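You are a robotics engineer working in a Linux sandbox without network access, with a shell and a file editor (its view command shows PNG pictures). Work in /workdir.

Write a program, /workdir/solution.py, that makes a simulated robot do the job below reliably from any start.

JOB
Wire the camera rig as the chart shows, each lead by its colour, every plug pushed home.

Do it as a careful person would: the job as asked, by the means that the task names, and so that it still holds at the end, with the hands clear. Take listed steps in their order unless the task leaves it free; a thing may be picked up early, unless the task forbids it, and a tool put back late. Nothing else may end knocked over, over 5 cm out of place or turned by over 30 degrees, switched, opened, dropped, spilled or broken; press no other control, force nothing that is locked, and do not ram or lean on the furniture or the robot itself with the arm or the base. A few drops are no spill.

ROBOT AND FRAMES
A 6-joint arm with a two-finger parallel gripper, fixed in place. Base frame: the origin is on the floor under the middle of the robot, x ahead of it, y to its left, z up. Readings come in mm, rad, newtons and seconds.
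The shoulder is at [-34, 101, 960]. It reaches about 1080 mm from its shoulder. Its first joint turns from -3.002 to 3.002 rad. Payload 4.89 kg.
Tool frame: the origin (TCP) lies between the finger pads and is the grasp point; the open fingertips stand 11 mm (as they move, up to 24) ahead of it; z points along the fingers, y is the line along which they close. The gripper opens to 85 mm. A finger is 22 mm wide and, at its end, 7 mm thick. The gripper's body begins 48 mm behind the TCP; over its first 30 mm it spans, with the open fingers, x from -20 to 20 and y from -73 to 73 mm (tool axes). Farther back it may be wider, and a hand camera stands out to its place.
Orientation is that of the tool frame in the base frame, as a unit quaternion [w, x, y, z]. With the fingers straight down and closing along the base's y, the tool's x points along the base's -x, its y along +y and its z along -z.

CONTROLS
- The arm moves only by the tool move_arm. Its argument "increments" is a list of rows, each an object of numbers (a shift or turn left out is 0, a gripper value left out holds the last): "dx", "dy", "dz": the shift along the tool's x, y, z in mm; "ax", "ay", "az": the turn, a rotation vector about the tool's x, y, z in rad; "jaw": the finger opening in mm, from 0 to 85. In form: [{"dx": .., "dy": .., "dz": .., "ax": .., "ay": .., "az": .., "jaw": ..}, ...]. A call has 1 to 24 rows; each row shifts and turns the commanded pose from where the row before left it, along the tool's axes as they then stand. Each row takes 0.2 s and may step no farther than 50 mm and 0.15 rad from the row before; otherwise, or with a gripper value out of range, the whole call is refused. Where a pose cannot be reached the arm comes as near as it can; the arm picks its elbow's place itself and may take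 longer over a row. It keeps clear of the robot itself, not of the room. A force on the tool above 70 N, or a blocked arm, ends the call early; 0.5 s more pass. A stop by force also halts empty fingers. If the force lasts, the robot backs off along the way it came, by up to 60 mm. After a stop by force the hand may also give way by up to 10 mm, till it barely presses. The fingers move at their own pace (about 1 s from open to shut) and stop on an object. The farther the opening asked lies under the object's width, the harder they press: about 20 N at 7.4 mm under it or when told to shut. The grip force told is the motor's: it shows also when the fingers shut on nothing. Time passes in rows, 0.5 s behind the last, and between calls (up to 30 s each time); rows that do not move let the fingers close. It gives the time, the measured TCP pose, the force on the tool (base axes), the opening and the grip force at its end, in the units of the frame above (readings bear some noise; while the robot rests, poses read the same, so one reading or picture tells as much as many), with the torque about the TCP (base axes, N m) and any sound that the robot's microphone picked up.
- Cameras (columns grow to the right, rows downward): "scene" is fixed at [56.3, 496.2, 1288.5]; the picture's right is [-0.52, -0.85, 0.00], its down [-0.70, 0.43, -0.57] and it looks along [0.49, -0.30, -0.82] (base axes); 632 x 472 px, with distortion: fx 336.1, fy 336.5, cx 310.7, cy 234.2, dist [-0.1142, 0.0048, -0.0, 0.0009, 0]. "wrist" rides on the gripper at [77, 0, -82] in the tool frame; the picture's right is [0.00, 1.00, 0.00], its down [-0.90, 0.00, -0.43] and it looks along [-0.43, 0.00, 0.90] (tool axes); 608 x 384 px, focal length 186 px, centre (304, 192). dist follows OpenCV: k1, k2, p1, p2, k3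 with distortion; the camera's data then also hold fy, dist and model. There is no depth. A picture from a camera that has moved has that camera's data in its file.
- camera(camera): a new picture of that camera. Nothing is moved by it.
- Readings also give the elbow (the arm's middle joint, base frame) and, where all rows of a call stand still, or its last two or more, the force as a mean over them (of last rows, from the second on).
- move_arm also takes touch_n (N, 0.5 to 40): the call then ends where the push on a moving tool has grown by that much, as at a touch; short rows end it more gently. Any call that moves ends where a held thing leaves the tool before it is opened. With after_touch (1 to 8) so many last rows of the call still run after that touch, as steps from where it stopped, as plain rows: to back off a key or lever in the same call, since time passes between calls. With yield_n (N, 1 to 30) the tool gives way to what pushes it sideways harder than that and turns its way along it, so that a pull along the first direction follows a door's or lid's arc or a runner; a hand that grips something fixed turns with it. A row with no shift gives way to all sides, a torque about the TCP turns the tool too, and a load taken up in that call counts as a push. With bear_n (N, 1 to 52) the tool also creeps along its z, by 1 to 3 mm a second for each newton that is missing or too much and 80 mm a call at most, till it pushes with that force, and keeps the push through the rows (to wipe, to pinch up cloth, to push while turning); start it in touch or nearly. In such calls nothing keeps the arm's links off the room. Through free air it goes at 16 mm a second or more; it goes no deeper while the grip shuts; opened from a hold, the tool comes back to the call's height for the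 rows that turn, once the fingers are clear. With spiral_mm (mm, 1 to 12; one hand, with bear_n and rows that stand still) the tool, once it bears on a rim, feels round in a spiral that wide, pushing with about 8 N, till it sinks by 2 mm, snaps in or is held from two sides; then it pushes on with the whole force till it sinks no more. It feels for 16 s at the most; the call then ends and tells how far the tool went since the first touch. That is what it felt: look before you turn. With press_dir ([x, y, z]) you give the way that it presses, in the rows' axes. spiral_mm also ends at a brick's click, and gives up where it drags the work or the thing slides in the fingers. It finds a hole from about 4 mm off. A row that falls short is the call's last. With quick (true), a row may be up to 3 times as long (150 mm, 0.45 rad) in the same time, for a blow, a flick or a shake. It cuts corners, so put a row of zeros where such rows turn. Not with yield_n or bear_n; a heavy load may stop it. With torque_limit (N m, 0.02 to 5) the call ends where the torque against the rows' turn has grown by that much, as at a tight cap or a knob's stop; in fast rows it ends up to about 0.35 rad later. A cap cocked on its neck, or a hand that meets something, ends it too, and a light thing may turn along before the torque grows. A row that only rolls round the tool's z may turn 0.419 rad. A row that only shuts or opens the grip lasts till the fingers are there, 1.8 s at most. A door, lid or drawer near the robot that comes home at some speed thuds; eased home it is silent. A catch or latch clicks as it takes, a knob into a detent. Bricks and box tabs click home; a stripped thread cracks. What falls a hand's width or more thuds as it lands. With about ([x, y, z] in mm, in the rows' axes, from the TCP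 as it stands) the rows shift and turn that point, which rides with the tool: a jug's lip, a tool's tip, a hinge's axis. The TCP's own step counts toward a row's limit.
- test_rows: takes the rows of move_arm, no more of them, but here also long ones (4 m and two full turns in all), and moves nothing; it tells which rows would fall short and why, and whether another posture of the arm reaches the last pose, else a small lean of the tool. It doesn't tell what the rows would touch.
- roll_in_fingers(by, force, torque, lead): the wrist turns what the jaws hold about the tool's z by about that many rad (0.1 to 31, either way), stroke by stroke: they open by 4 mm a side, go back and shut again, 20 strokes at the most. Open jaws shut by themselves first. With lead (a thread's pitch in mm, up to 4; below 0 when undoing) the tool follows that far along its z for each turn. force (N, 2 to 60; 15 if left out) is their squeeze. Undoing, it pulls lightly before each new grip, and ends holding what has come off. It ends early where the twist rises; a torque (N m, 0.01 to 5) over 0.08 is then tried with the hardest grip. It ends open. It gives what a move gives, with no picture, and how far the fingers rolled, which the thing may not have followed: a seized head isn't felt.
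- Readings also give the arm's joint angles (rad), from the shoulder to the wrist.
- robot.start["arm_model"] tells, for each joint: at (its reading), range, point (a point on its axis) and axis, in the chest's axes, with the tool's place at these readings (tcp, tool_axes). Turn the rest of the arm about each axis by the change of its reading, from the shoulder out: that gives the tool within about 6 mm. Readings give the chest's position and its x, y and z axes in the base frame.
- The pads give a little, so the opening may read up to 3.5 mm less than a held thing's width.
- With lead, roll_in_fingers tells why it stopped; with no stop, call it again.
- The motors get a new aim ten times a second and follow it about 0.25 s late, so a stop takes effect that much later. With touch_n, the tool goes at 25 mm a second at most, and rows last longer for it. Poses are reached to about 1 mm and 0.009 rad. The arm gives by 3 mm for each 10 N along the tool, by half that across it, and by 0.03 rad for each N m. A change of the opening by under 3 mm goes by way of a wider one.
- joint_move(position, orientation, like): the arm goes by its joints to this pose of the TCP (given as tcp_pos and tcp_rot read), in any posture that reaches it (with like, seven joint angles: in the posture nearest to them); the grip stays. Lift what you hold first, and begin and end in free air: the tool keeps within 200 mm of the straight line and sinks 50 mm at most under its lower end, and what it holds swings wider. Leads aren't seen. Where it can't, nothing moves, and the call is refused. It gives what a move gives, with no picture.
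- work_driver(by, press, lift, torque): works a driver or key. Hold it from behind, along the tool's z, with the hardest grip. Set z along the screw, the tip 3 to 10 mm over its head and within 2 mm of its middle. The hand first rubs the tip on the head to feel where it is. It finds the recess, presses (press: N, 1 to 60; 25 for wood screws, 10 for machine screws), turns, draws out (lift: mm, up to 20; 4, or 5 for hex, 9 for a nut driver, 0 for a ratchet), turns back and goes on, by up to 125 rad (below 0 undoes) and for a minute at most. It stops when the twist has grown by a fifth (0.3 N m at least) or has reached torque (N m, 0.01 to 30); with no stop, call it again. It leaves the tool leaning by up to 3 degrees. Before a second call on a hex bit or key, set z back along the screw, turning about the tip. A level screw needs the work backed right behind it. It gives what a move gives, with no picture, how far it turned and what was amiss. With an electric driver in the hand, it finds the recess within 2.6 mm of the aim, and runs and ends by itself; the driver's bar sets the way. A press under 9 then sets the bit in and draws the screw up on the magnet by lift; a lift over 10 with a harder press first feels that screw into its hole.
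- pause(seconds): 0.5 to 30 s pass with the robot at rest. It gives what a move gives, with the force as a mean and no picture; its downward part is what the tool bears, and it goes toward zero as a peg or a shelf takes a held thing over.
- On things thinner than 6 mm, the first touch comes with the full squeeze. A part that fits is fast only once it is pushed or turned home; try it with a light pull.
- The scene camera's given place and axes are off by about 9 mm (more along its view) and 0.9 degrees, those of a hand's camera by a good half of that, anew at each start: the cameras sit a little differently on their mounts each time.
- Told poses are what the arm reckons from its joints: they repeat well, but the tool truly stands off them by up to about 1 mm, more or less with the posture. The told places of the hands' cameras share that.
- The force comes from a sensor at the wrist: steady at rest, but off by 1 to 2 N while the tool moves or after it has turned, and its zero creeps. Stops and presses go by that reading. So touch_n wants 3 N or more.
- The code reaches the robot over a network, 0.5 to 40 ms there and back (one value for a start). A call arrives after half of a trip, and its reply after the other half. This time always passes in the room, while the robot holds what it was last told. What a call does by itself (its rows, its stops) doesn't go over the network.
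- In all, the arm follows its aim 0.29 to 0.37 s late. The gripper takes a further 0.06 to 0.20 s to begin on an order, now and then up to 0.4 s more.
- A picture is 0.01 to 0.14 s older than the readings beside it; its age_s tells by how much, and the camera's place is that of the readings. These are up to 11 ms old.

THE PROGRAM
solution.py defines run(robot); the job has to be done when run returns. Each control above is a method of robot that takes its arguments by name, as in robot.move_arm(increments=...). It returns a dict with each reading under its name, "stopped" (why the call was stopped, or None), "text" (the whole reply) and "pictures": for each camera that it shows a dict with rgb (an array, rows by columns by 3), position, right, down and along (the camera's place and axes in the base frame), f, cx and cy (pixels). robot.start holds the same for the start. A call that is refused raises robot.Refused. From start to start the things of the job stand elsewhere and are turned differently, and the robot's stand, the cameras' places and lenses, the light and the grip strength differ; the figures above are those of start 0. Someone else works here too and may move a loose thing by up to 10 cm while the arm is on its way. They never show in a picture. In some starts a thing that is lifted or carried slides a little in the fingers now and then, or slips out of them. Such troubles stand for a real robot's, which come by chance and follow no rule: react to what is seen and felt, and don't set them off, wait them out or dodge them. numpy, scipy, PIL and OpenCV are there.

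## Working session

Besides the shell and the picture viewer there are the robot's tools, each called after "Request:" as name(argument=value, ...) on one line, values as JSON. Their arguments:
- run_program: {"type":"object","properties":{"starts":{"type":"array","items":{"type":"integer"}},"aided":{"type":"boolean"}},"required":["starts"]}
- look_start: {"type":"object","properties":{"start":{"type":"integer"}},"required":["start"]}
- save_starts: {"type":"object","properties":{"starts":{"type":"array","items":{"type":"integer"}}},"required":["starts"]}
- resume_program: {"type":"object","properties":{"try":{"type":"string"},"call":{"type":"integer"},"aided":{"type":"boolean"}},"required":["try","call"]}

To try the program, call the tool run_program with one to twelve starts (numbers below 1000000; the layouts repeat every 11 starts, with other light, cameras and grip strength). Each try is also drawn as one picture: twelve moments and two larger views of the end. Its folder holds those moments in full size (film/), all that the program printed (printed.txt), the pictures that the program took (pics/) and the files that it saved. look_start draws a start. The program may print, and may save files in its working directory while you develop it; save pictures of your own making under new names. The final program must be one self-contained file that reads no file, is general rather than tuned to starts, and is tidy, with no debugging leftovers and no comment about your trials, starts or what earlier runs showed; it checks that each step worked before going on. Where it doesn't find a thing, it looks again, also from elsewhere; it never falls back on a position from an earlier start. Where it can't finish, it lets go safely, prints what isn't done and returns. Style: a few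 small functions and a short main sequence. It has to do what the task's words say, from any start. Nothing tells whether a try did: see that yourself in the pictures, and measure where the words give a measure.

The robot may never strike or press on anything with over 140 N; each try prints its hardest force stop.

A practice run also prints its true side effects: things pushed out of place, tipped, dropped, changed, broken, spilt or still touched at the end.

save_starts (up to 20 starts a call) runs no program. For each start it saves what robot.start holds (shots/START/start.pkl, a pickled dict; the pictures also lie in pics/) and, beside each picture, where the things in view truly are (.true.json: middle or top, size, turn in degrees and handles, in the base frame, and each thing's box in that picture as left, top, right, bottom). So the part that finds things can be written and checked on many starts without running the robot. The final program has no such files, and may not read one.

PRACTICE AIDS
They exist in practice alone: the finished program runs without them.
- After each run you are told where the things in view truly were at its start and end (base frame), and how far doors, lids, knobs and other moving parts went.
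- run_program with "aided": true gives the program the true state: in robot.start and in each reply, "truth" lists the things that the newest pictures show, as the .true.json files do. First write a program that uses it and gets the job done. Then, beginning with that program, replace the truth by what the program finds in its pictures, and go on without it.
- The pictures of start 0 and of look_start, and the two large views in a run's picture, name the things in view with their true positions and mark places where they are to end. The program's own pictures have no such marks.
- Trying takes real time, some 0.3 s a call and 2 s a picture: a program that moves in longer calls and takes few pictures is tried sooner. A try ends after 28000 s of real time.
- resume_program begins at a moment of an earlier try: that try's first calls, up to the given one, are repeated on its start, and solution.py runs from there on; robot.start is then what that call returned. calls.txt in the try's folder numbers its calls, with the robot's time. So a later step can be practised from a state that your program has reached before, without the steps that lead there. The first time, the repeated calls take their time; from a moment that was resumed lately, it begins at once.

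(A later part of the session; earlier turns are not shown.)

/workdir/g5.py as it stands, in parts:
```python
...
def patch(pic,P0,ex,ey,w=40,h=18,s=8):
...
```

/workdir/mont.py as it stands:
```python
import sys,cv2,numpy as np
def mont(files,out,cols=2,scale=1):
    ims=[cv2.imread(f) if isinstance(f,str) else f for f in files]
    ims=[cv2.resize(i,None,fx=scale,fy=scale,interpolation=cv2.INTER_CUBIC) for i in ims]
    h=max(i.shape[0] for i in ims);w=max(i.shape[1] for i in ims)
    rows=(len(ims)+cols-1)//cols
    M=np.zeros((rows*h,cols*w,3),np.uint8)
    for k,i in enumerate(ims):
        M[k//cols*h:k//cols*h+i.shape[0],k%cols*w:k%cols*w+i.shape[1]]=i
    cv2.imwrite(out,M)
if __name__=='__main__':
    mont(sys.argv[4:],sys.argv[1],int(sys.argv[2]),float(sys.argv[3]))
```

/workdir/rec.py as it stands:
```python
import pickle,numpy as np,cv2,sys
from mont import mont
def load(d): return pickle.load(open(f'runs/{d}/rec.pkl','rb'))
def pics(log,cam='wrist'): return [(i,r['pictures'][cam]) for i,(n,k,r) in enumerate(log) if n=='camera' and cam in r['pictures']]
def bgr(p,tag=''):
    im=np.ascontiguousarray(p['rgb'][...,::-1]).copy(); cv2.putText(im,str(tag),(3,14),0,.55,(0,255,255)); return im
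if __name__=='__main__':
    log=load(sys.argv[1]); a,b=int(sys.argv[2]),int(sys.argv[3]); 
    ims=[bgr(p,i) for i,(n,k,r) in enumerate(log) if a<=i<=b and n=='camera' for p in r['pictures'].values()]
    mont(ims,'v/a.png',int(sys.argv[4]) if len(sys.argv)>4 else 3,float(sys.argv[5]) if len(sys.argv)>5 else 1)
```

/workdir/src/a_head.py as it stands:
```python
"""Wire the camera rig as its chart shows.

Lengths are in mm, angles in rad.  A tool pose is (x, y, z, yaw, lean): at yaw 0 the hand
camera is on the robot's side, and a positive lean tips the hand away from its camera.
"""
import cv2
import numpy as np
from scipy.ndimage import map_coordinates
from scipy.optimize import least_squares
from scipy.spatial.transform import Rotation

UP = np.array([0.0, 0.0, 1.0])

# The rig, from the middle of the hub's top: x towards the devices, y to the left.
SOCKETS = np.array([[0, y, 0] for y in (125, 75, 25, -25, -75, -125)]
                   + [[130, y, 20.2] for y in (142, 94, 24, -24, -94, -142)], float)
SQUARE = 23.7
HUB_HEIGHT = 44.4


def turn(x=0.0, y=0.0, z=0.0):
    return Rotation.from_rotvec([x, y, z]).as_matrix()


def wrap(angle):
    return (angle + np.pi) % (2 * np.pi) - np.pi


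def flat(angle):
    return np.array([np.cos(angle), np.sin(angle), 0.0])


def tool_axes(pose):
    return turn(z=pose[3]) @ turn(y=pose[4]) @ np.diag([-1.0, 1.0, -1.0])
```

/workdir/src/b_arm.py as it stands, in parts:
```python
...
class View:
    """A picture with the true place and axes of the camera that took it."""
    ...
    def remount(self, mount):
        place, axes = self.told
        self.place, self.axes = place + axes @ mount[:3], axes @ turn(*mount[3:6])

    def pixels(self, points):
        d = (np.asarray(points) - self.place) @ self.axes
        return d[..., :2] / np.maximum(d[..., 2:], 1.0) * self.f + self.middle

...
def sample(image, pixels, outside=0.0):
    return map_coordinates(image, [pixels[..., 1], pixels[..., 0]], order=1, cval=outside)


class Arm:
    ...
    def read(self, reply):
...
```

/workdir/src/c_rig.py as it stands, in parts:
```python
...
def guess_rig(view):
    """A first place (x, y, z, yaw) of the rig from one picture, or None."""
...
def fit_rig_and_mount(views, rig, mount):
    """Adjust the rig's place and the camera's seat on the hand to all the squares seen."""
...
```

View /workdir/v/a.png

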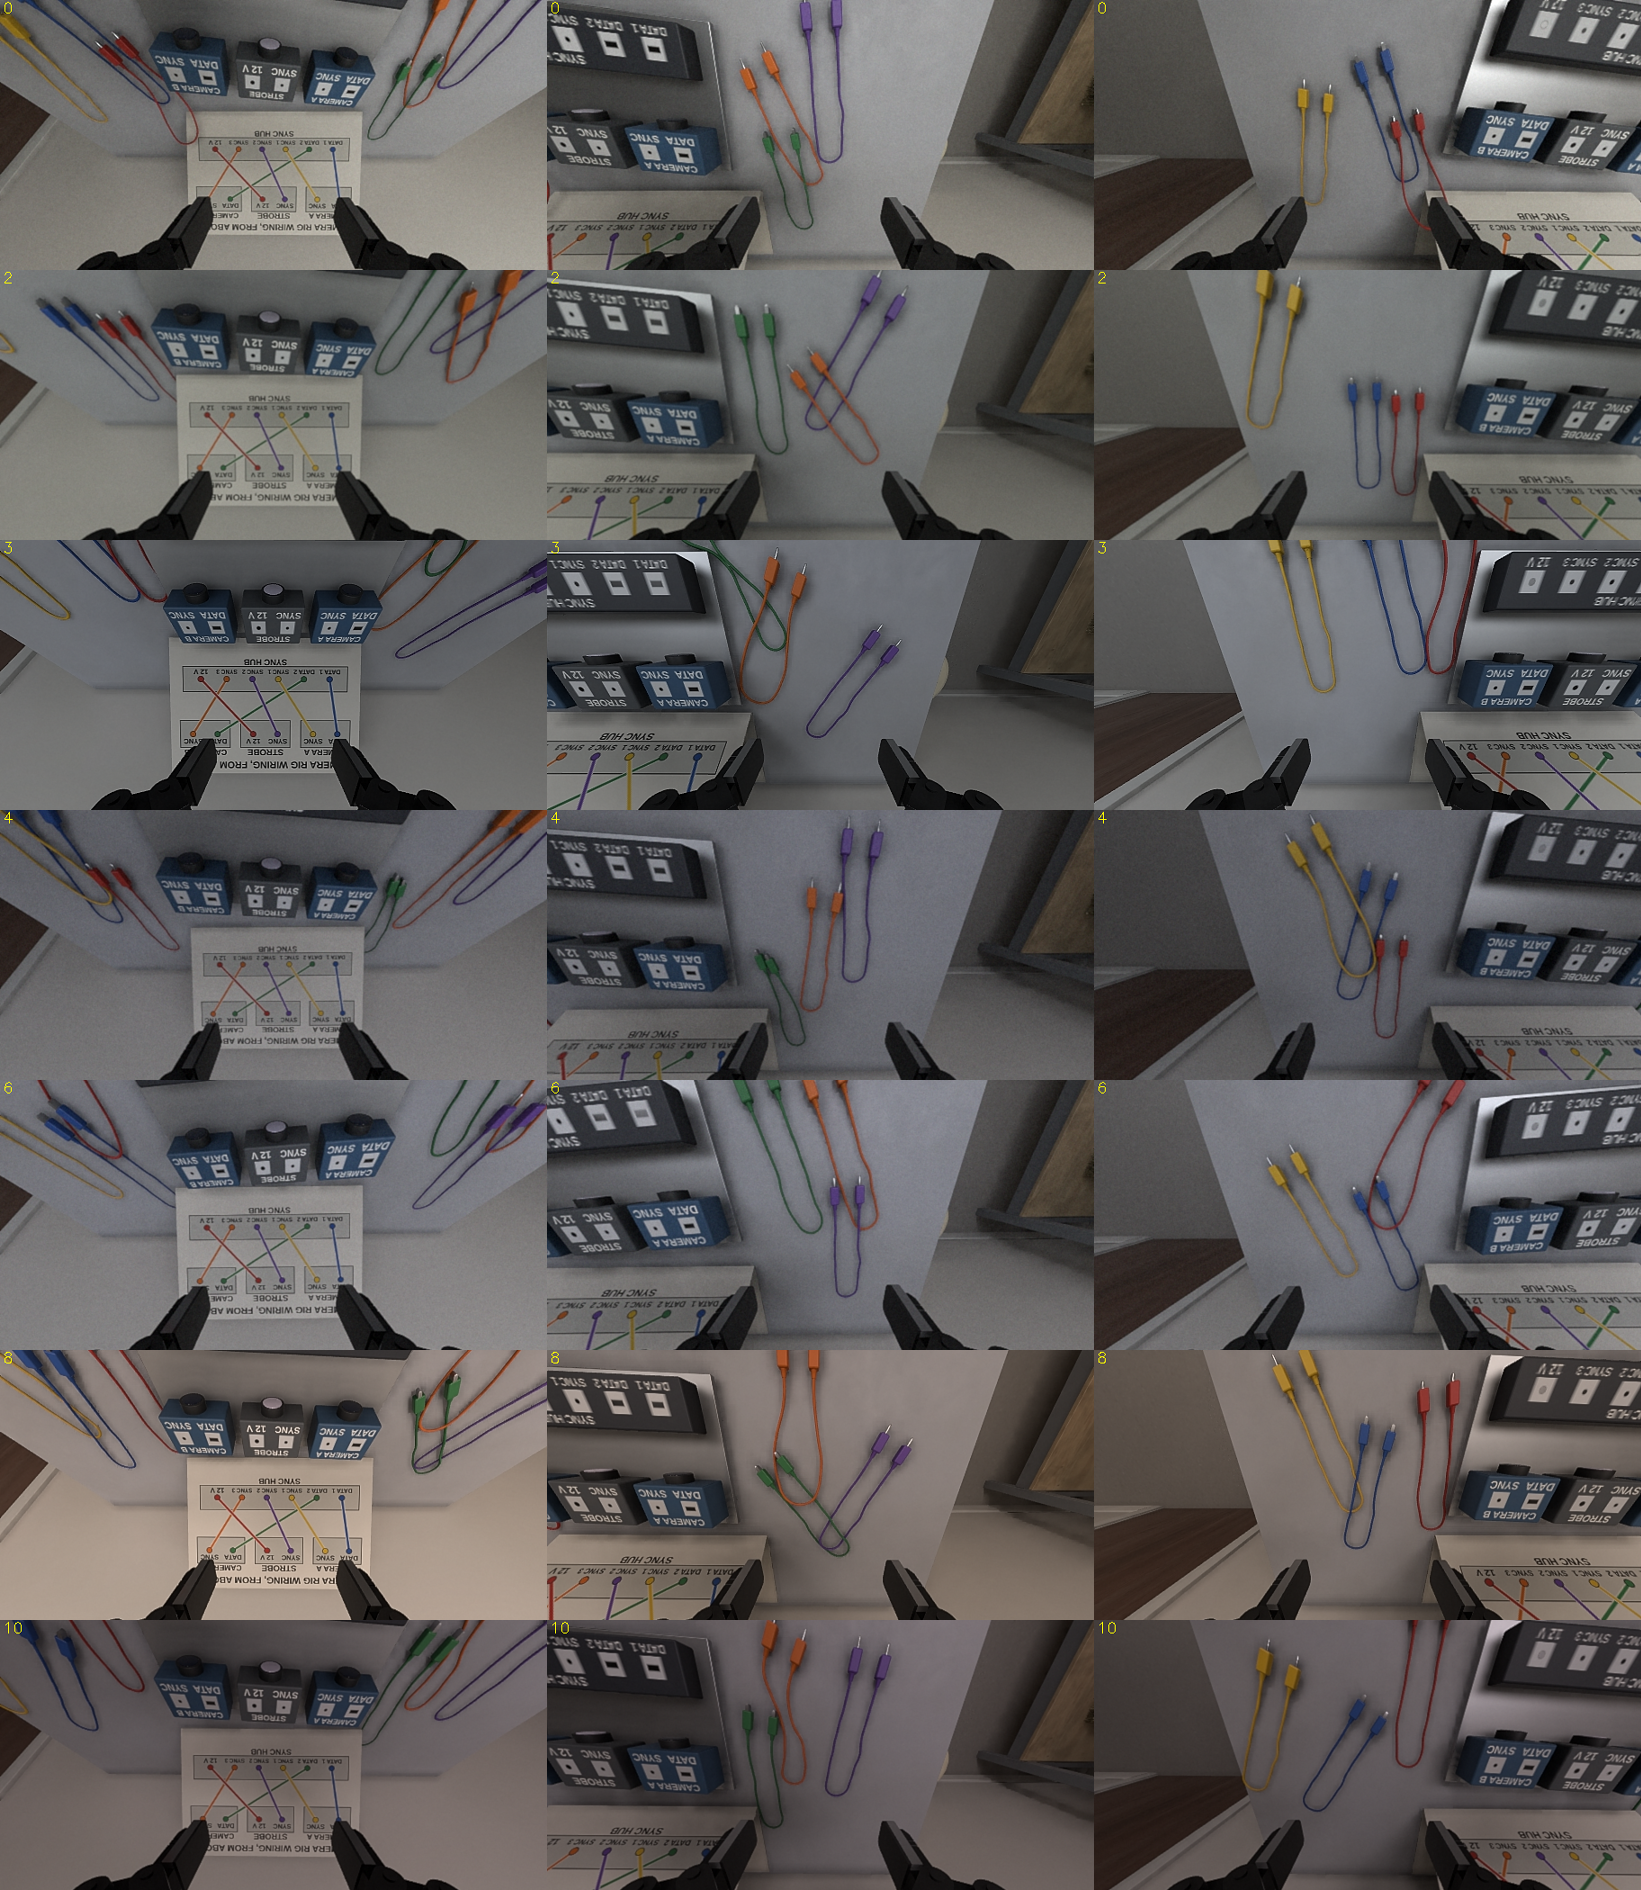

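```bash
cd /workdir; cat > t2.py <<'E'
from rec import *
import json,io,contextlib
exec(open('src/a_head.py').read()+open('src/b_arm.py').read()+open('src/c_rig.py').read())
np.set_printoptions(suppress=True,linewidth=170)
D={}
for s in (0,2,3,4,5,6,7,8,9,10):
    P=[p for i,p in pics(load(f'005_start{s}'))]
    vs=[View(p,np.zeros(6)) for p in P[-9:]]
    with contextlib.redirect_stdout(io.StringIO()): rig,m=fit_rig_and_mount(vs[:6],guess_rig(vs[0]),np.zeros(6))
    for v in vs: v.remount(m)
    T=json.load(open(f'shots/{s}/pics/000_scene.true.json'))['things']
    def col(v,P):
        u=v.pixels(np.array(P,float)); return np.array([sample(v.rgb[...,c],u.reshape(-1,2),np.nan) for c in range(3)]).T
    pts=(SOCKETS[:,None]+np.array([[7,7,0],[-7,7,0],[7,-7,0],[-7,-7,0]])).reshape(-1,3)@turn(z=rig[3]).T+rig[:3]
    W=[np.nanmedian(col(v,pts),0) for v in vs[:6]]
    w=np.median(W,0); g=w.mean()/w
    out={}
    for t in T:
        if 'plug' in t['name']:
            out.setdefault(t['name'][:3],[]).append([col(v,np.add(t['centre'],[0,0,5]))[0] for v in [vs[0],vs[-1],vs[-2]]])
    v=vs[0]
    out['dev']=[col(v,np.array([[135,118,20],[125,-118,20],[130,118,20]])@turn(z=rig[3]).T+rig[:3])]
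    out['tab']=[col(v,np.array([[-70,0,-44],[-70,100,-44],[-70,-100,-44]])@turn(z=rig[3]).T+rig[:3])]
    line=f'{s} w{w.round()} '
    for k,c in out.items():
        c=np.array(c).reshape(-1,3)*g; c=c[~np.isnan(c[:,0])]
        h=cv2.cvtColor(c[None].astype(np.float32),cv2.COLOR_RGB2HSV)[0]
        if k not in('tab',): h=h[h[:,1]>.3]
        h=np.median(h,0); line+=f'{k}:{h[0]:.0f},{h[1]:.2f},{h[2]:.0f} '
    print(line)
    D[s]=(rig,m,P[-9:])
pickle.dump(D,open('survey.pkl','wb'))
E
python3 t2.py
```

```text
0 w[171. 171. 170.] blu:220,0.63,121 gre:131,0.45,106 yel:44,0.81,166 pur:264,0.41,145 ora:22,0.74,190 dev:212,0.41,104 tab:198,0.01,148 
2 w[146. 149. 147.] blu:221,0.65,101 gre:133,0.44,89 yel:44,0.69,159 pur:264,0.46,114 ora:22,0.79,147 dev:212,0.45,77 tab:207,0.03,120 
3 w[140. 143. 147.] blu:222,0.59,116 gre:132,0.43,93 yel:44,0.72,164 pur:265,0.50,100 ora:21,0.74,147 dev:211,0.46,86 tab:226,0.03,124 
4 w[133. 134. 141.] blu:220,0.63,93 gre:133,0.47,70 yel:45,0.71,131 pur:262,0.44,103 ora:22,0.74,134 dev:211,0.46,66 tab:223,0.02,100 
5 w[171. 169. 164.] blu:221,0.63,126 gre:131,0.47,90 yel:44,0.68,190 pur:265,0.47,124 ora:22,0.77,165 dev:211,0.44,89 tab:265,0.00,135 
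6 w[151. 153. 159.] blu:220,0.63,111 gre:131,0.35,102 yel:43,0.73,159 pur:265,0.49,121 ora:21,0.73,168 dev:212,0.45,86 tab:238,0.02,131 Traceback (most recent call last):
  File "/workdir/t2.py", line 27, in <module>
    h=cv2.cvtColor(c[None].astype(np.float32),cv2.COLOR_RGB2HSV)[0]
      ~~~~~~~~~~~~^^^^^^^^^^^^^^^^^^^^^^^^^^^^^^^^^^^^^^^^^^^^^^
cv2.error: OpenCV(4.12.0) /io/opencv/modules/imgproc/src/color.cpp:199: error: (-215:Assertion failed) !_src.empty() in function 'cvtColor'
```

```bash
cd /workdir; python3 - <<'E'
s=open('t2.py').read()
s=s[:s.index("    T=json")]+"    D[s]=(rig,m,P[-9:])\npickle.dump(D,open('survey.pkl','wb'))\n"
open('t2.py','w').write(s)
E
python3 t2.py
cat > src/d_scene.py <<'E'

# ---------------------------------------------------------------- the table, the rig and the chart

class Scene:
    """Where the fixed things stand, and the colour cast of the light."""

    def __init__(self, rig, views):
        self.origin, self.yaw, self.axes = rig[:3], rig[3], turn(z=rig[3])
        self.sockets = self.room(SOCKETS)
        self.table = rig[2] - HUB_HEIGHT
        whites = self.room((SOCKETS[:, None] + [[7, 7, 0], [-7, 7, 0], [7, -7, 0], [-7, -7, 0]]).reshape(-1, 3))
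        white = np.nanmedian([[sample(v.rgb[..., c], v.pixels(whites), np.nan) for v in views]
                              for c in range(3)], axis=(1, 2))
        self.gain = (160 / white).astype(np.float32)
        self.front, self.middle = self.table_edges(views)

    def room(self, local):
        return np.asarray(local) @ self.axes.T + self.origin

    def local(self, points):
        return (np.asarray(points) - self.origin) @ self.axes

    def table_edges(self, views):
        """The x of the table's front edge and the y of its middle."""
        def steps(xs, ys, axis):
            grid = np.stack(np.broadcast_arrays(xs[:, None], ys[None], self.table), -1)
            total = 0
            for view in views:
                top = np.log(sample(view.rgb[..., 2], view.pixels(grid), np.nan) + 20)
                top = np.moveaxis(top, axis, 0)
                total = total + np.percentile(np.nan_to_num(top[6:] - top[:-6]), (35, 65), axis=1)
            return np.maximum(total[0], -total[1])

        xs = self.origin[0] + np.arange(-230.0, -70.0)
        front = xs[3 + np.argmax(steps(xs, self.origin[1] + np.arange(-400.0, 400.0, 8), 0))]
        ys = self.origin[1] + np.arange(-90.0, 90.0)
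        xs = front + np.arange(20.0, 260.0, 6)
        both = steps(xs, ys + TABLE_HALF, 1) + steps(xs, ys - TABLE_HALF, 1)
        return front, ys[3 + np.argmax(both)]

    def chart_point(self, left, up):
        """A point on the chart's face, from the middle of its foot."""
        return np.stack(np.broadcast_arrays(self.front + CHART_FOOT + up * np.sin(CHART_LEAN), self.middle + left,
                                            self.table + up * np.cos(CHART_LEAN)), -1)

    def on_table(self, points, margin=0.0):
        x, y = points[..., 0] - self.front, points[..., 1] - self.middle
        return (x > margin) & (x < TABLE_DEPTH - margin) & (np.abs(y) < TABLE_HALF - margin)

    def rig_distance(self, points, boxes=None):
        boxes = RIG_BOXES if boxes is None else boxes
        local = self.local(points)[..., None, :]
        outside = np.maximum(boxes[:, 0] - local, local - boxes[:, 1])
        return (np.linalg.norm(np.maximum(outside, 0), axis=-1) + np.minimum(outside.max(-1), 0)).min(-1)

    def chart_distance(self, points):
        d = points - self.chart_point(0, 0)
        face = np.maximum(d[..., 2] * np.sin(CHART_LEAN) - d[..., 0] * np.cos(CHART_LEAN), -d[..., 0])
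        outside = np.stack([face, np.abs(d[..., 1]) - CHART_HALF, d[..., 2] - CHART_TOP], -1)
        return np.linalg.norm(np.maximum(outside, 0), axis=-1) + np.minimum(outside.max(-1), 0)

    def surface(self, view, pixels, above=0.0):
        """Where the rays meet the table or the rig, raised by `above`, and which box they meet (-1: none)."""
        rays = view.rays(pixels)
        rays[..., 2] = np.minimum(rays[..., 2], -1e-3)
        depth = (self.table + above - view.place[2]) / rays[..., 2]
        which = np.full(depth.shape, -1)
        start, local = self.local(view.place - above * UP), rays @ self.axes + 1e-9
        for k, box in enumerate(RIG_BOXES):
            low, high = (box[0] - start) / local, (box[1] - start) / local
            enter, leave = np.minimum(low, high).max(-1), np.maximum(low, high).min(-1)
            nearer = (enter < leave) & (enter > 0) & (enter < depth)
            depth, which = np.where(nearer, enter, depth), np.where(nearer, k, which)
        return view.place + rays * depth[..., None], which


def hue_maps(rgb):
    """Hue in degrees, colourfulness and saturation of a white-balanced picture."""
    hue, saturation, _ = cv2.split(cv2.cvtColor(cv2.GaussianBlur(rgb, (0, 0), 0.7), cv2.COLOR_RGB2HSV))
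    return hue, np.ptp(rgb, axis=2), saturation


def hue_match(hue, colour):
    low, high = HUES[colour]
    return (hue - low) % 360 < high - low


def read_chart(scene, view):
    """For each colour, the numbers of its device socket and its hub socket; None if unclear."""
    grid = scene.chart_point(np.arange(200.0, -200.0, -1)[None], np.arange(60.0, 260.0)[:, None])
    pixels = view.pixels(grid).astype(np.float32)
    hue, chroma, saturation = hue_maps(cv2.remap(view.rgb * scene.gain, pixels, None, cv2.INTER_LINEAR))
    lines = {}
    for colour in HUES:
        mask = (hue_match(hue, colour) & (saturation > 0.24) & (chroma > 20)).astype(np.uint8)
        depth = cv2.GaussianBlur(mask * chroma, (0, 0), 3)
        peaks = np.argwhere((depth == cv2.dilate(depth, np.ones((21, 21)))) & (depth > 0.45 * depth.max()))
        pairs = [(a, b) for a in peaks for b in peaks if b[0] - a[0] > 90]
        if not pairs:
            return None
        lines[colour] = max(pairs, key=lambda pair: min(depth[tuple(end)] for end in pair))
    ends = np.array(list(lines.values()))
    if np.ptp(ends[..., 0], axis=0).max() > 20 or np.diff(np.sort(ends[..., 1], 0), axis=0).min() < 25:
        return None
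    ranks = ends[..., 1].argsort(0).argsort(0)
    return {colour: (int(6 + device), int(hub)) for colour, (hub, device) in zip(lines, ranks)}

E
python3 - <<'E'
s=open('/workdir/src/a_head.py').read()
s=s.replace("""HUB_HEIGHT = 44.4
""","""HUB_HEIGHT = 44.0
RIG_BOXES = np.array([[[-44, -182, -50], [178, 182, -37]],     # plate
                      [[-30, -159, -50], [30, 159, 0]],        # hub
                      [[99, -48, -50], [162, 48, 20]],         # strobe
                      [[99, 69, -50], [162, 167, 20]],         # cameras
                      [[99, -167, -50], [162, -69, 20]],
                      [[82, -140, -30], [99, 140, 10]]], float)  # lenses
TABLE_DEPTH, TABLE_HALF = 550, 550
CHART_FOOT, CHART_HALF, CHART_TOP, CHART_LEAN = 330, 212, 265, 0.53

HUES = {"red": (-15, 11), "orange": (11, 33), "yellow": (33, 65),
        "green": (95, 165), "blue": (203, 240), "purple": (245, 295)}
""")
open('/workdir/src/a_head.py','w').write(s)
E
cat > lib.py <<'E'
import glob
from rec import *
for f in sorted(glob.glob('src/[a-z]_*.py')): exec(compile(open(f).read(),f,'exec'))
np.set_printoptions(suppress=True,linewidth=170,precision=2)
E
cat > t3.py <<'E'
from lib import *
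D=pickle.load(open('survey.pkl','rb'))
for s,(rig,m,P) in D.items():
    vs=[View(p,m) for p in P]
    sc=Scene(rig,vs[:6])
    print(s,rig,sc.front,sc.middle,sc.front-rig[0],sc.middle-rig[1],read_chart(sc,vs[6]))
E
python3 t3.py
```

```text
0 [537.98 260.16 783.72  -0.1 ] 458.980390039525 249.16106883584678 -79.0 -11.0 None
2 [614.06  69.98 783.51  -0.08] 506.06286053507245 68.97963827947568 -108.0 -1.0 {'red': (9, 5), 'orange': (11, 4), 'yellow': (7, 2), 'green': (10, 1), 'blue': (6, 0), 'purple': (8, 3)}
3 [699.68  76.38 784.29   0.  ] 556.6848565503038 69.3766804829822 -143.0 -7.0 {'red': (9, 5), 'orange': (11, 4), 'yellow': (7, 2), 'green': (10, 1), 'blue': (6, 0), 'purple': (8, 3)}
4 [599.85 204.73 784.25  -0.06] 506.85355367184764 201.7339201940349 -93.0 -3.0 {'red': (9, 5), 'orange': (11, 4), 'yellow': (7, 2), 'green': (10, 1), 'blue': (6, 0), 'purple': (8, 3)}
5 [555.42 151.   784.05   0.08] 455.4157136606608 233.00449912390016 -100.0 82.0 None
6 [526.58 118.08 783.53   0.07] 408.5773879950425 102.0817606248825 -118.0 -16.0 {'red': (9, 5), 'orange': (11, 4), 'yellow': (7, 2), 'green': (10, 1), 'blue': (6, 0), 'purple': (8, 3)}
7 [616.14 195.48 783.63  -0.02] 506.14362234360215 200.4772149719647 -110.0 5.0 {'red': (9, 5), 'orange': (11, 4), 'yellow': (7, 2), 'green': (10, 1), 'blue': (6, 0), 'purple': (8, 3)}
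8 [673.65  50.51 783.55  -0.04] 556.6476809043716 70.50992243463638 -117.0 20.0 {'red': (9, 5), 'orange': (11, 4), 'yellow': (7, 2), 'green': (10, 1), 'blue': (6, 0), 'purple': (8, 3)}
9 [611.76  73.15 783.86  -0.05] 506.7583834947502 71.1535222526192 -105.0 -2.0 {'red': (9, 5), 'orange': (11, 4), 'yellow': (7, 2), 'green': (10, 1), 'blue': (6, 0), 'purple': (8, 3)}
10 [715.28  65.91 783.98  -0.06] 605.2783957548653 27.909653102696964 -110.0 -38.0 {'red': (9, 5), 'orange': (11, 4), 'yellow': (7, 2), 'green': (10, 1), 'blue': (6, 0), 'purple': (8, 3)}
```

```bash
cd /workdir; cat > src/e_plugs.py <<'E'

# ---------------------------------------------------------------- seeing plugs

BODY_CORNERS = np.array([[x * (13 - a), y * (7 - b), z * (7 - c)] for x in (-1, 1) for y in (-1, 1)
                         for z in (-1, 1) for a, b, c in 0.9 * (1 - np.eye(3))])


class Plug:
    """A plug as seen: the middle of its body, its heading, how far the pin dips, its roll."""

    def __init__(self, colour, state, misfit=0.0):
        self.colour, self.state, self.misfit = colour, np.array(state, float), misfit
        self.place, self.heading = self.state[:3], wrap(self.state[3])
        self.dip, self.roll = self.state[4], wrap(4 * self.state[5]) / 4
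        self.axes = turn(z=self.heading) @ turn(y=self.dip) @ turn(x=self.roll)
        self.blade_upright = True

    def points(self, local):
        return np.asarray(local, float) @ self.axes.T + self.place

    def __repr__(self):  # DEV
        return "%s %s m%.3f" % (self.colour, np.r_[self.place, np.degrees([self.heading, self.dip, self.roll])].round(1), self.misfit)  # DEV


def colour_maps(scene, view):
    """For each colour, how much of each pixel it covers (0 to 1)."""
    if not hasattr(view, "covers"):
        rgb = view.rgb * scene.gain
        hue, chroma, saturation = hue_maps(rgb)
        grid = np.stack(np.meshgrid(*(np.arange(0.0, n, 2) for n in hue.shape[::-1])), -1)
        housing = np.isin(scene.surface(view, grid)[1], (3, 4)).astype(np.uint8)
        housing = cv2.dilate(cv2.resize(housing, hue.shape[::-1]), np.ones((5, 5))) > 0
        soft_hue, _, soft_saturation = hue_maps(cv2.GaussianBlur(rgb, (0, 0), 1.0))
        view.covers, view.dark = {}, cv2.GaussianBlur(rgb.max(2), (0, 0), 0.7) < 42
        for colour in HUES:
            match = hue_match(hue, colour) & (chroma > 6)
            if colour == "blue":
                match &= ~housing | (soft_hue + 30 * soft_saturation > 232.5)
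            amount = cv2.GaussianBlur(np.where(match, chroma, 0), (0, 0), 0.5)
            strong = amount * (saturation > (0.45 if colour in ("red", "orange", "yellow") else 0.24))
            level = cv2.dilate(strong, cv2.getStructuringElement(cv2.MORPH_ELLIPSE, (5, 5)))
            view.covers[colour] = np.clip(amount / np.maximum(level, 16), 0, 1) * (level > 13)
    return view.covers


def hull_depth(corners, pixels):
    """How far, in pixels, each pixel lies inside the convex hull of the corners."""
    hull = corners[cv2.convexHull(corners.astype(np.float32), returnPoints=False)[:, 0]]
    sides = np.roll(hull, -1, 0) - hull
    inward = np.column_stack([-sides[:, 1], sides[:, 0]]) / (np.linalg.norm(sides, axis=1, keepdims=True) + 1e-9)
    return (pixels @ inward.T - (hull * inward).sum(1)).min(1)


def rod_depth(view, ends, radii, pixels):
    """The same for a round, tapering rod."""
    a, b = view.pixels(ends)
    part = np.clip((pixels - a) @ (b - a) / ((b - a) @ (b - a) + 1e-9), 0, 1)
    radius = (radii[0] + part * (radii[1] - radii[0])) * view.f / ((ends[0] - view.place) @ view.axes[:, 2])
    return radius - np.linalg.norm(pixels - a - part[:, None] * (b - a), axis=1)


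class Patch:
    """The pixels round a plug in one picture."""

    def __init__(self, scene, view, colour, place, radius=32):
        covers = colour_maps(scene, view)
        self.view, self.scale = view, view.f / max((place - view.place) @ view.axes[:, 2], 40)
        u, v = view.pixels(place)
        reach = radius * self.scale * np.hypot(1, np.linalg.norm([u, v] - view.middle) / view.f)
        rows, columns = np.indices(view.dark.shape)
        hidden = view.dark | (sum(covers[c] for c in HUES if c != colour) > 0.4)
        use = (np.hypot(columns - u, rows - v) < reach) & (~hidden | (covers[colour] > 0.5))
        self.pixels = np.column_stack([columns[use], rows[use]]).astype(float)
        self.cover = np.clip(covers[colour][use] * 1.25 - 0.125, 0, 1)

    def misses(self, plug, blur):
        """The plug's outline, softened by `blur` mm, against the colour seen."""
        view, soft = self.view, max(0.35, blur * self.scale)
        depth = np.maximum(hull_depth(view.pixels(plug.points(BODY_CORNERS)), self.pixels),
                           rod_depth(view, plug.points([[-13, 0, 0], [-22, 0, 0]]), (3.8, 2.7), self.pixels))
        misses = 0.5 + 0.5 * np.tanh(depth / soft / 2) - self.cover
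        pin = rod_depth(view, plug.points([[15, 0, 0], [22, 0, 0]]), (PIN_SPAN[plug.colour],) * 2, self.pixels)
        in_front = (view.place - plug.points([13, 0, 0])) @ plug.axes[:, 0] > 0
        return misses * (1 - in_front * np.clip(pin + 0.5, 0, 1) * (misses > 0)) / self.scale


def fit_plug(patches, guess, slack, blurs=(1.5, 0.2)):
    """Fit a plug to the patches; `slack` is how far each of its six numbers may well be off."""
    free = np.flatnonzero(slack)
    slack = np.asarray(slack, float)[free]

    def plug_at(x):
        state = guess.state.copy()
        state[free] += x * slack
        return Plug(guess.colour, state)

    def misses(x, blur):
        return np.concatenate([patch.misses(plug_at(x), blur) for patch in patches] + [x])

    x = np.zeros(len(free))
    for blur in blurs:
        x = least_squares(lambda y: misses(y - 1, blur), x + 1, diff_step=0.004, max_nfev=14, ftol=1e-3).x - 1
    plug = plug_at(x)
    plug.misfit = np.sum(misses(x, blurs[-1]) ** 2) / len(patches) / 400
    plug.blade_upright = guess.blade_upright
    return plug


def spot_plugs(scene, view, colour):
    """The loose plugs of a colour in a picture from above, taken as lying flat."""
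    mask = (colour_maps(scene, view)[colour] > 0.5).astype(np.uint8)
    thickness = cv2.GaussianBlur(cv2.distanceTransform(mask, cv2.DIST_L2, 5), (0, 0), 1.0)
    peaks = np.argwhere((thickness == cv2.dilate(thickness, np.ones((5, 5)))) & (thickness > 1.4))
    plugs = []
    for peak in sorted(peaks, key=lambda peak: -thickness[tuple(peak)]):
        place = scene.surface(view, peak[None, ::-1].astype(float), 7.0)[0][0]
        radius = thickness[tuple(peak)] * ((place - view.place) @ view.axes[:, 2]) / view.f
        if not (4.2 < radius < 18 and scene.on_table(place, -25) and scene.chart_distance(place) > 0):
            continue
        if any(np.linalg.norm(place - plug.place) < 12 for plug in plugs):
            continue
        patches = [Patch(scene, view, colour, place)]
        turned = [Plug(colour, [*place, heading, 0, 0]) for heading in np.arange(12) * np.pi / 6]
        turned.sort(key=lambda plug: np.sum(patches[0].misses(plug, 1.0) ** 2))
        fits = [fit_plug(patches, plug, [6, 6, 0, 0.5, 0, 0]) for plug in turned[:3]]
        plug = min(fits, key=lambda plug: plug.misfit)
        if filled(scene, view, plug) > 0.6 and all(np.linalg.norm(plug.place - p.place) > 10 for p in plugs):
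            plugs.append(plug)
    return plugs


def filled(scene, view, plug):
    """The share of a plug's body that shows its colour."""
    inner = np.array([[x, y, 0] for x in (-9, -4.5, 0, 4.5, 9) for y in (-4, 0, 4)])
    return np.mean(sample(colour_maps(scene, view)[plug.colour], view.pixels(plug.points(inner))) > 0.5)

E
cat >> /dev/null; python3 - <<'E'
s=open('/workdir/src/a_head.py').read()
s=s.replace('''"purple": (245, 295)}
''','''"purple": (245, 295)}
BLADED = ("blue", "green")
PIN_LENGTH = {"red": 10, "orange": 14, "yellow": 14, "green": 9, "blue": 9, "purple": 14}
PIN_SPAN = {"red": 3.2, "orange": 2.2, "yellow": 2.2, "green": 6.5, "blue": 6.5, "purple": 2.2}
''')
open('/workdir/src/a_head.py','w').write(s)
E
cat >> lib.py <<'E'
def draw(view,plugs,tag='',k=1,box=None):
    im=cv2.resize(np.clip(view.rgb[...,::-1],0,255).astype(np.uint8),None,fx=k,fy=k,interpolation=cv2.INTER_CUBIC)
    P=lambda u:((u+.5)*k*8-4).astype(np.int32)
    for p in plugs:
        u=view.pixels(p.points(BODY_CORNERS)); h=cv2.convexHull(P(u))
        cv2.polylines(im,[h],True,(255,255,255),1,cv2.LINE_AA,3)
        cv2.polylines(im,[P(view.pixels(p.points([[13,0,0],[13+PIN_LENGTH[p.colour],0,0]])))],False,(255,255,0),1,cv2.LINE_AA,3)
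    if box is not None:
        u,v=(view.pixels(box[0])*k).astype(int); r=box[1]*k
        im=cv2.copyMakeBorder(im,r,r,r,r,0)[max(v,0):max(v,0)+2*r,max(u,0):max(u,0)+2*r].copy()
        if im.size==0: im=np.zeros((8,8,3),np.uint8)
    cv2.putText(im,str(tag),(3,14),0,.5,(0,255,255))
    return im
E
cat > t4.py <<'E'
from lib import *
import time,json
D=pickle.load(open('survey.pkl','rb'))
ims=[]
for s,(rig,m,P) in D.items():
    vs=[View(p,m) for p in P]
    sc=Scene(rig,vs[:6]+vs[-2:])
    T=[t for t in json.load(open(f'shots/{s}/pics/000_scene.true.json'))['things'] if 'plug' in t['name']]
    t0=time.time(); line=f'{s} mid {sc.middle:.0f} '
    for v in vs[-2:]:
        pl=[p for c in HUES for p in spot_plugs(sc,v,c)]
        for p in pl:
            c=p.points([(PIN_LENGTH[p.colour]-11)/2,0,0])
            d=min([np.linalg.norm(c-t['centre']) for t in T if t['name'].startswith(p.colour)] or [-1])
            line+=f'{p.colour[0]}{d:.0f}/{p.misfit:.2f} '
        ims.append(draw(v,pl,s)[:230,100:500])
    print(line,round(time.time()-t0,1))
mont(ims,'v/a.png',4,1.2)
E
python3 t4.py
```

```text
0 mid 249 o2/0.59 o2/0.49 o562/0.53 g3/0.19 g2/0.09 p2/0.68 p2/0.86 r-1/0.18 r-1/0.17 y3/0.27 y3/0.21 g222/0.84 b2/0.35 b2/0.17  2.6
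2 mid 69 o1/0.13 o1/0.10 o596/0.48 g2/0.83 g2/0.72 p2/0.94 p1/0.91 r-1/0.17 r-1/0.07 y2/1.23 y1/0.94 g326/0.90 b2/0.08 b1/0.11  1.8
3 mid 68 o2/0.62 o3/0.43 p2/0.36 p2/0.37 g403/0.94  1.3
4 mid 202 r-1/1.51 r-1/2.95 o1/0.22 o1/0.18 o631/0.38 g8/0.87 p1/0.88 p0/0.77 r-1/0.09 r-1/0.11 y1/0.76 y1/0.71 b1/0.25 b1/0.22  2.2
5 mid 170 r-1/1.50 o1/0.16 o1/0.14 o624/0.51 g1/0.22 g1/0.19 p1/0.70 p1/0.79 r-1/0.42 r-1/0.25 y1/0.94 y1/0.94 g233/0.86 b1/0.16 b1/0.11  1.8
6 mid 119 o2/0.30 g2/0.46 p2/0.20 p2/0.16 r-1/0.50 y2/0.72 y2/0.65 b2/0.08 b2/0.07  1.8
7 mid 220 o1/0.57 o1/0.61 o597/0.41 g2/0.06 g2/0.05 p2/0.69 r-1/0.17 r-1/0.16 y1/0.53 y2/0.55 g255/0.95 b1/0.32 b1/0.20  3.0
8 mid 71 o2/0.77 o2/0.78 o640/0.81 g2/0.18 g2/0.25 p2/0.56 p2/0.50 r-1/0.90 r-1/0.67 y1/1.26 y2/1.16 g234/1.05 g263/1.93 b1/0.33 b2/0.22  5.5
9 mid 71 o650/0.53 g2/0.56 g2/0.45 p2/0.48 p3/0.23 r-1/0.20 r-1/0.12 y2/0.34 y3/0.21 g320/0.88 g345/1.58 b4/0.59  3.2
10 mid 69 o1/0.88 o1/0.60 o638/0.43 g1/0.28 g2/0.26 p1/0.81 p1/0.77 y1/0.87 y1/0.52 b1/0.17 b1/0.08  1.8
```

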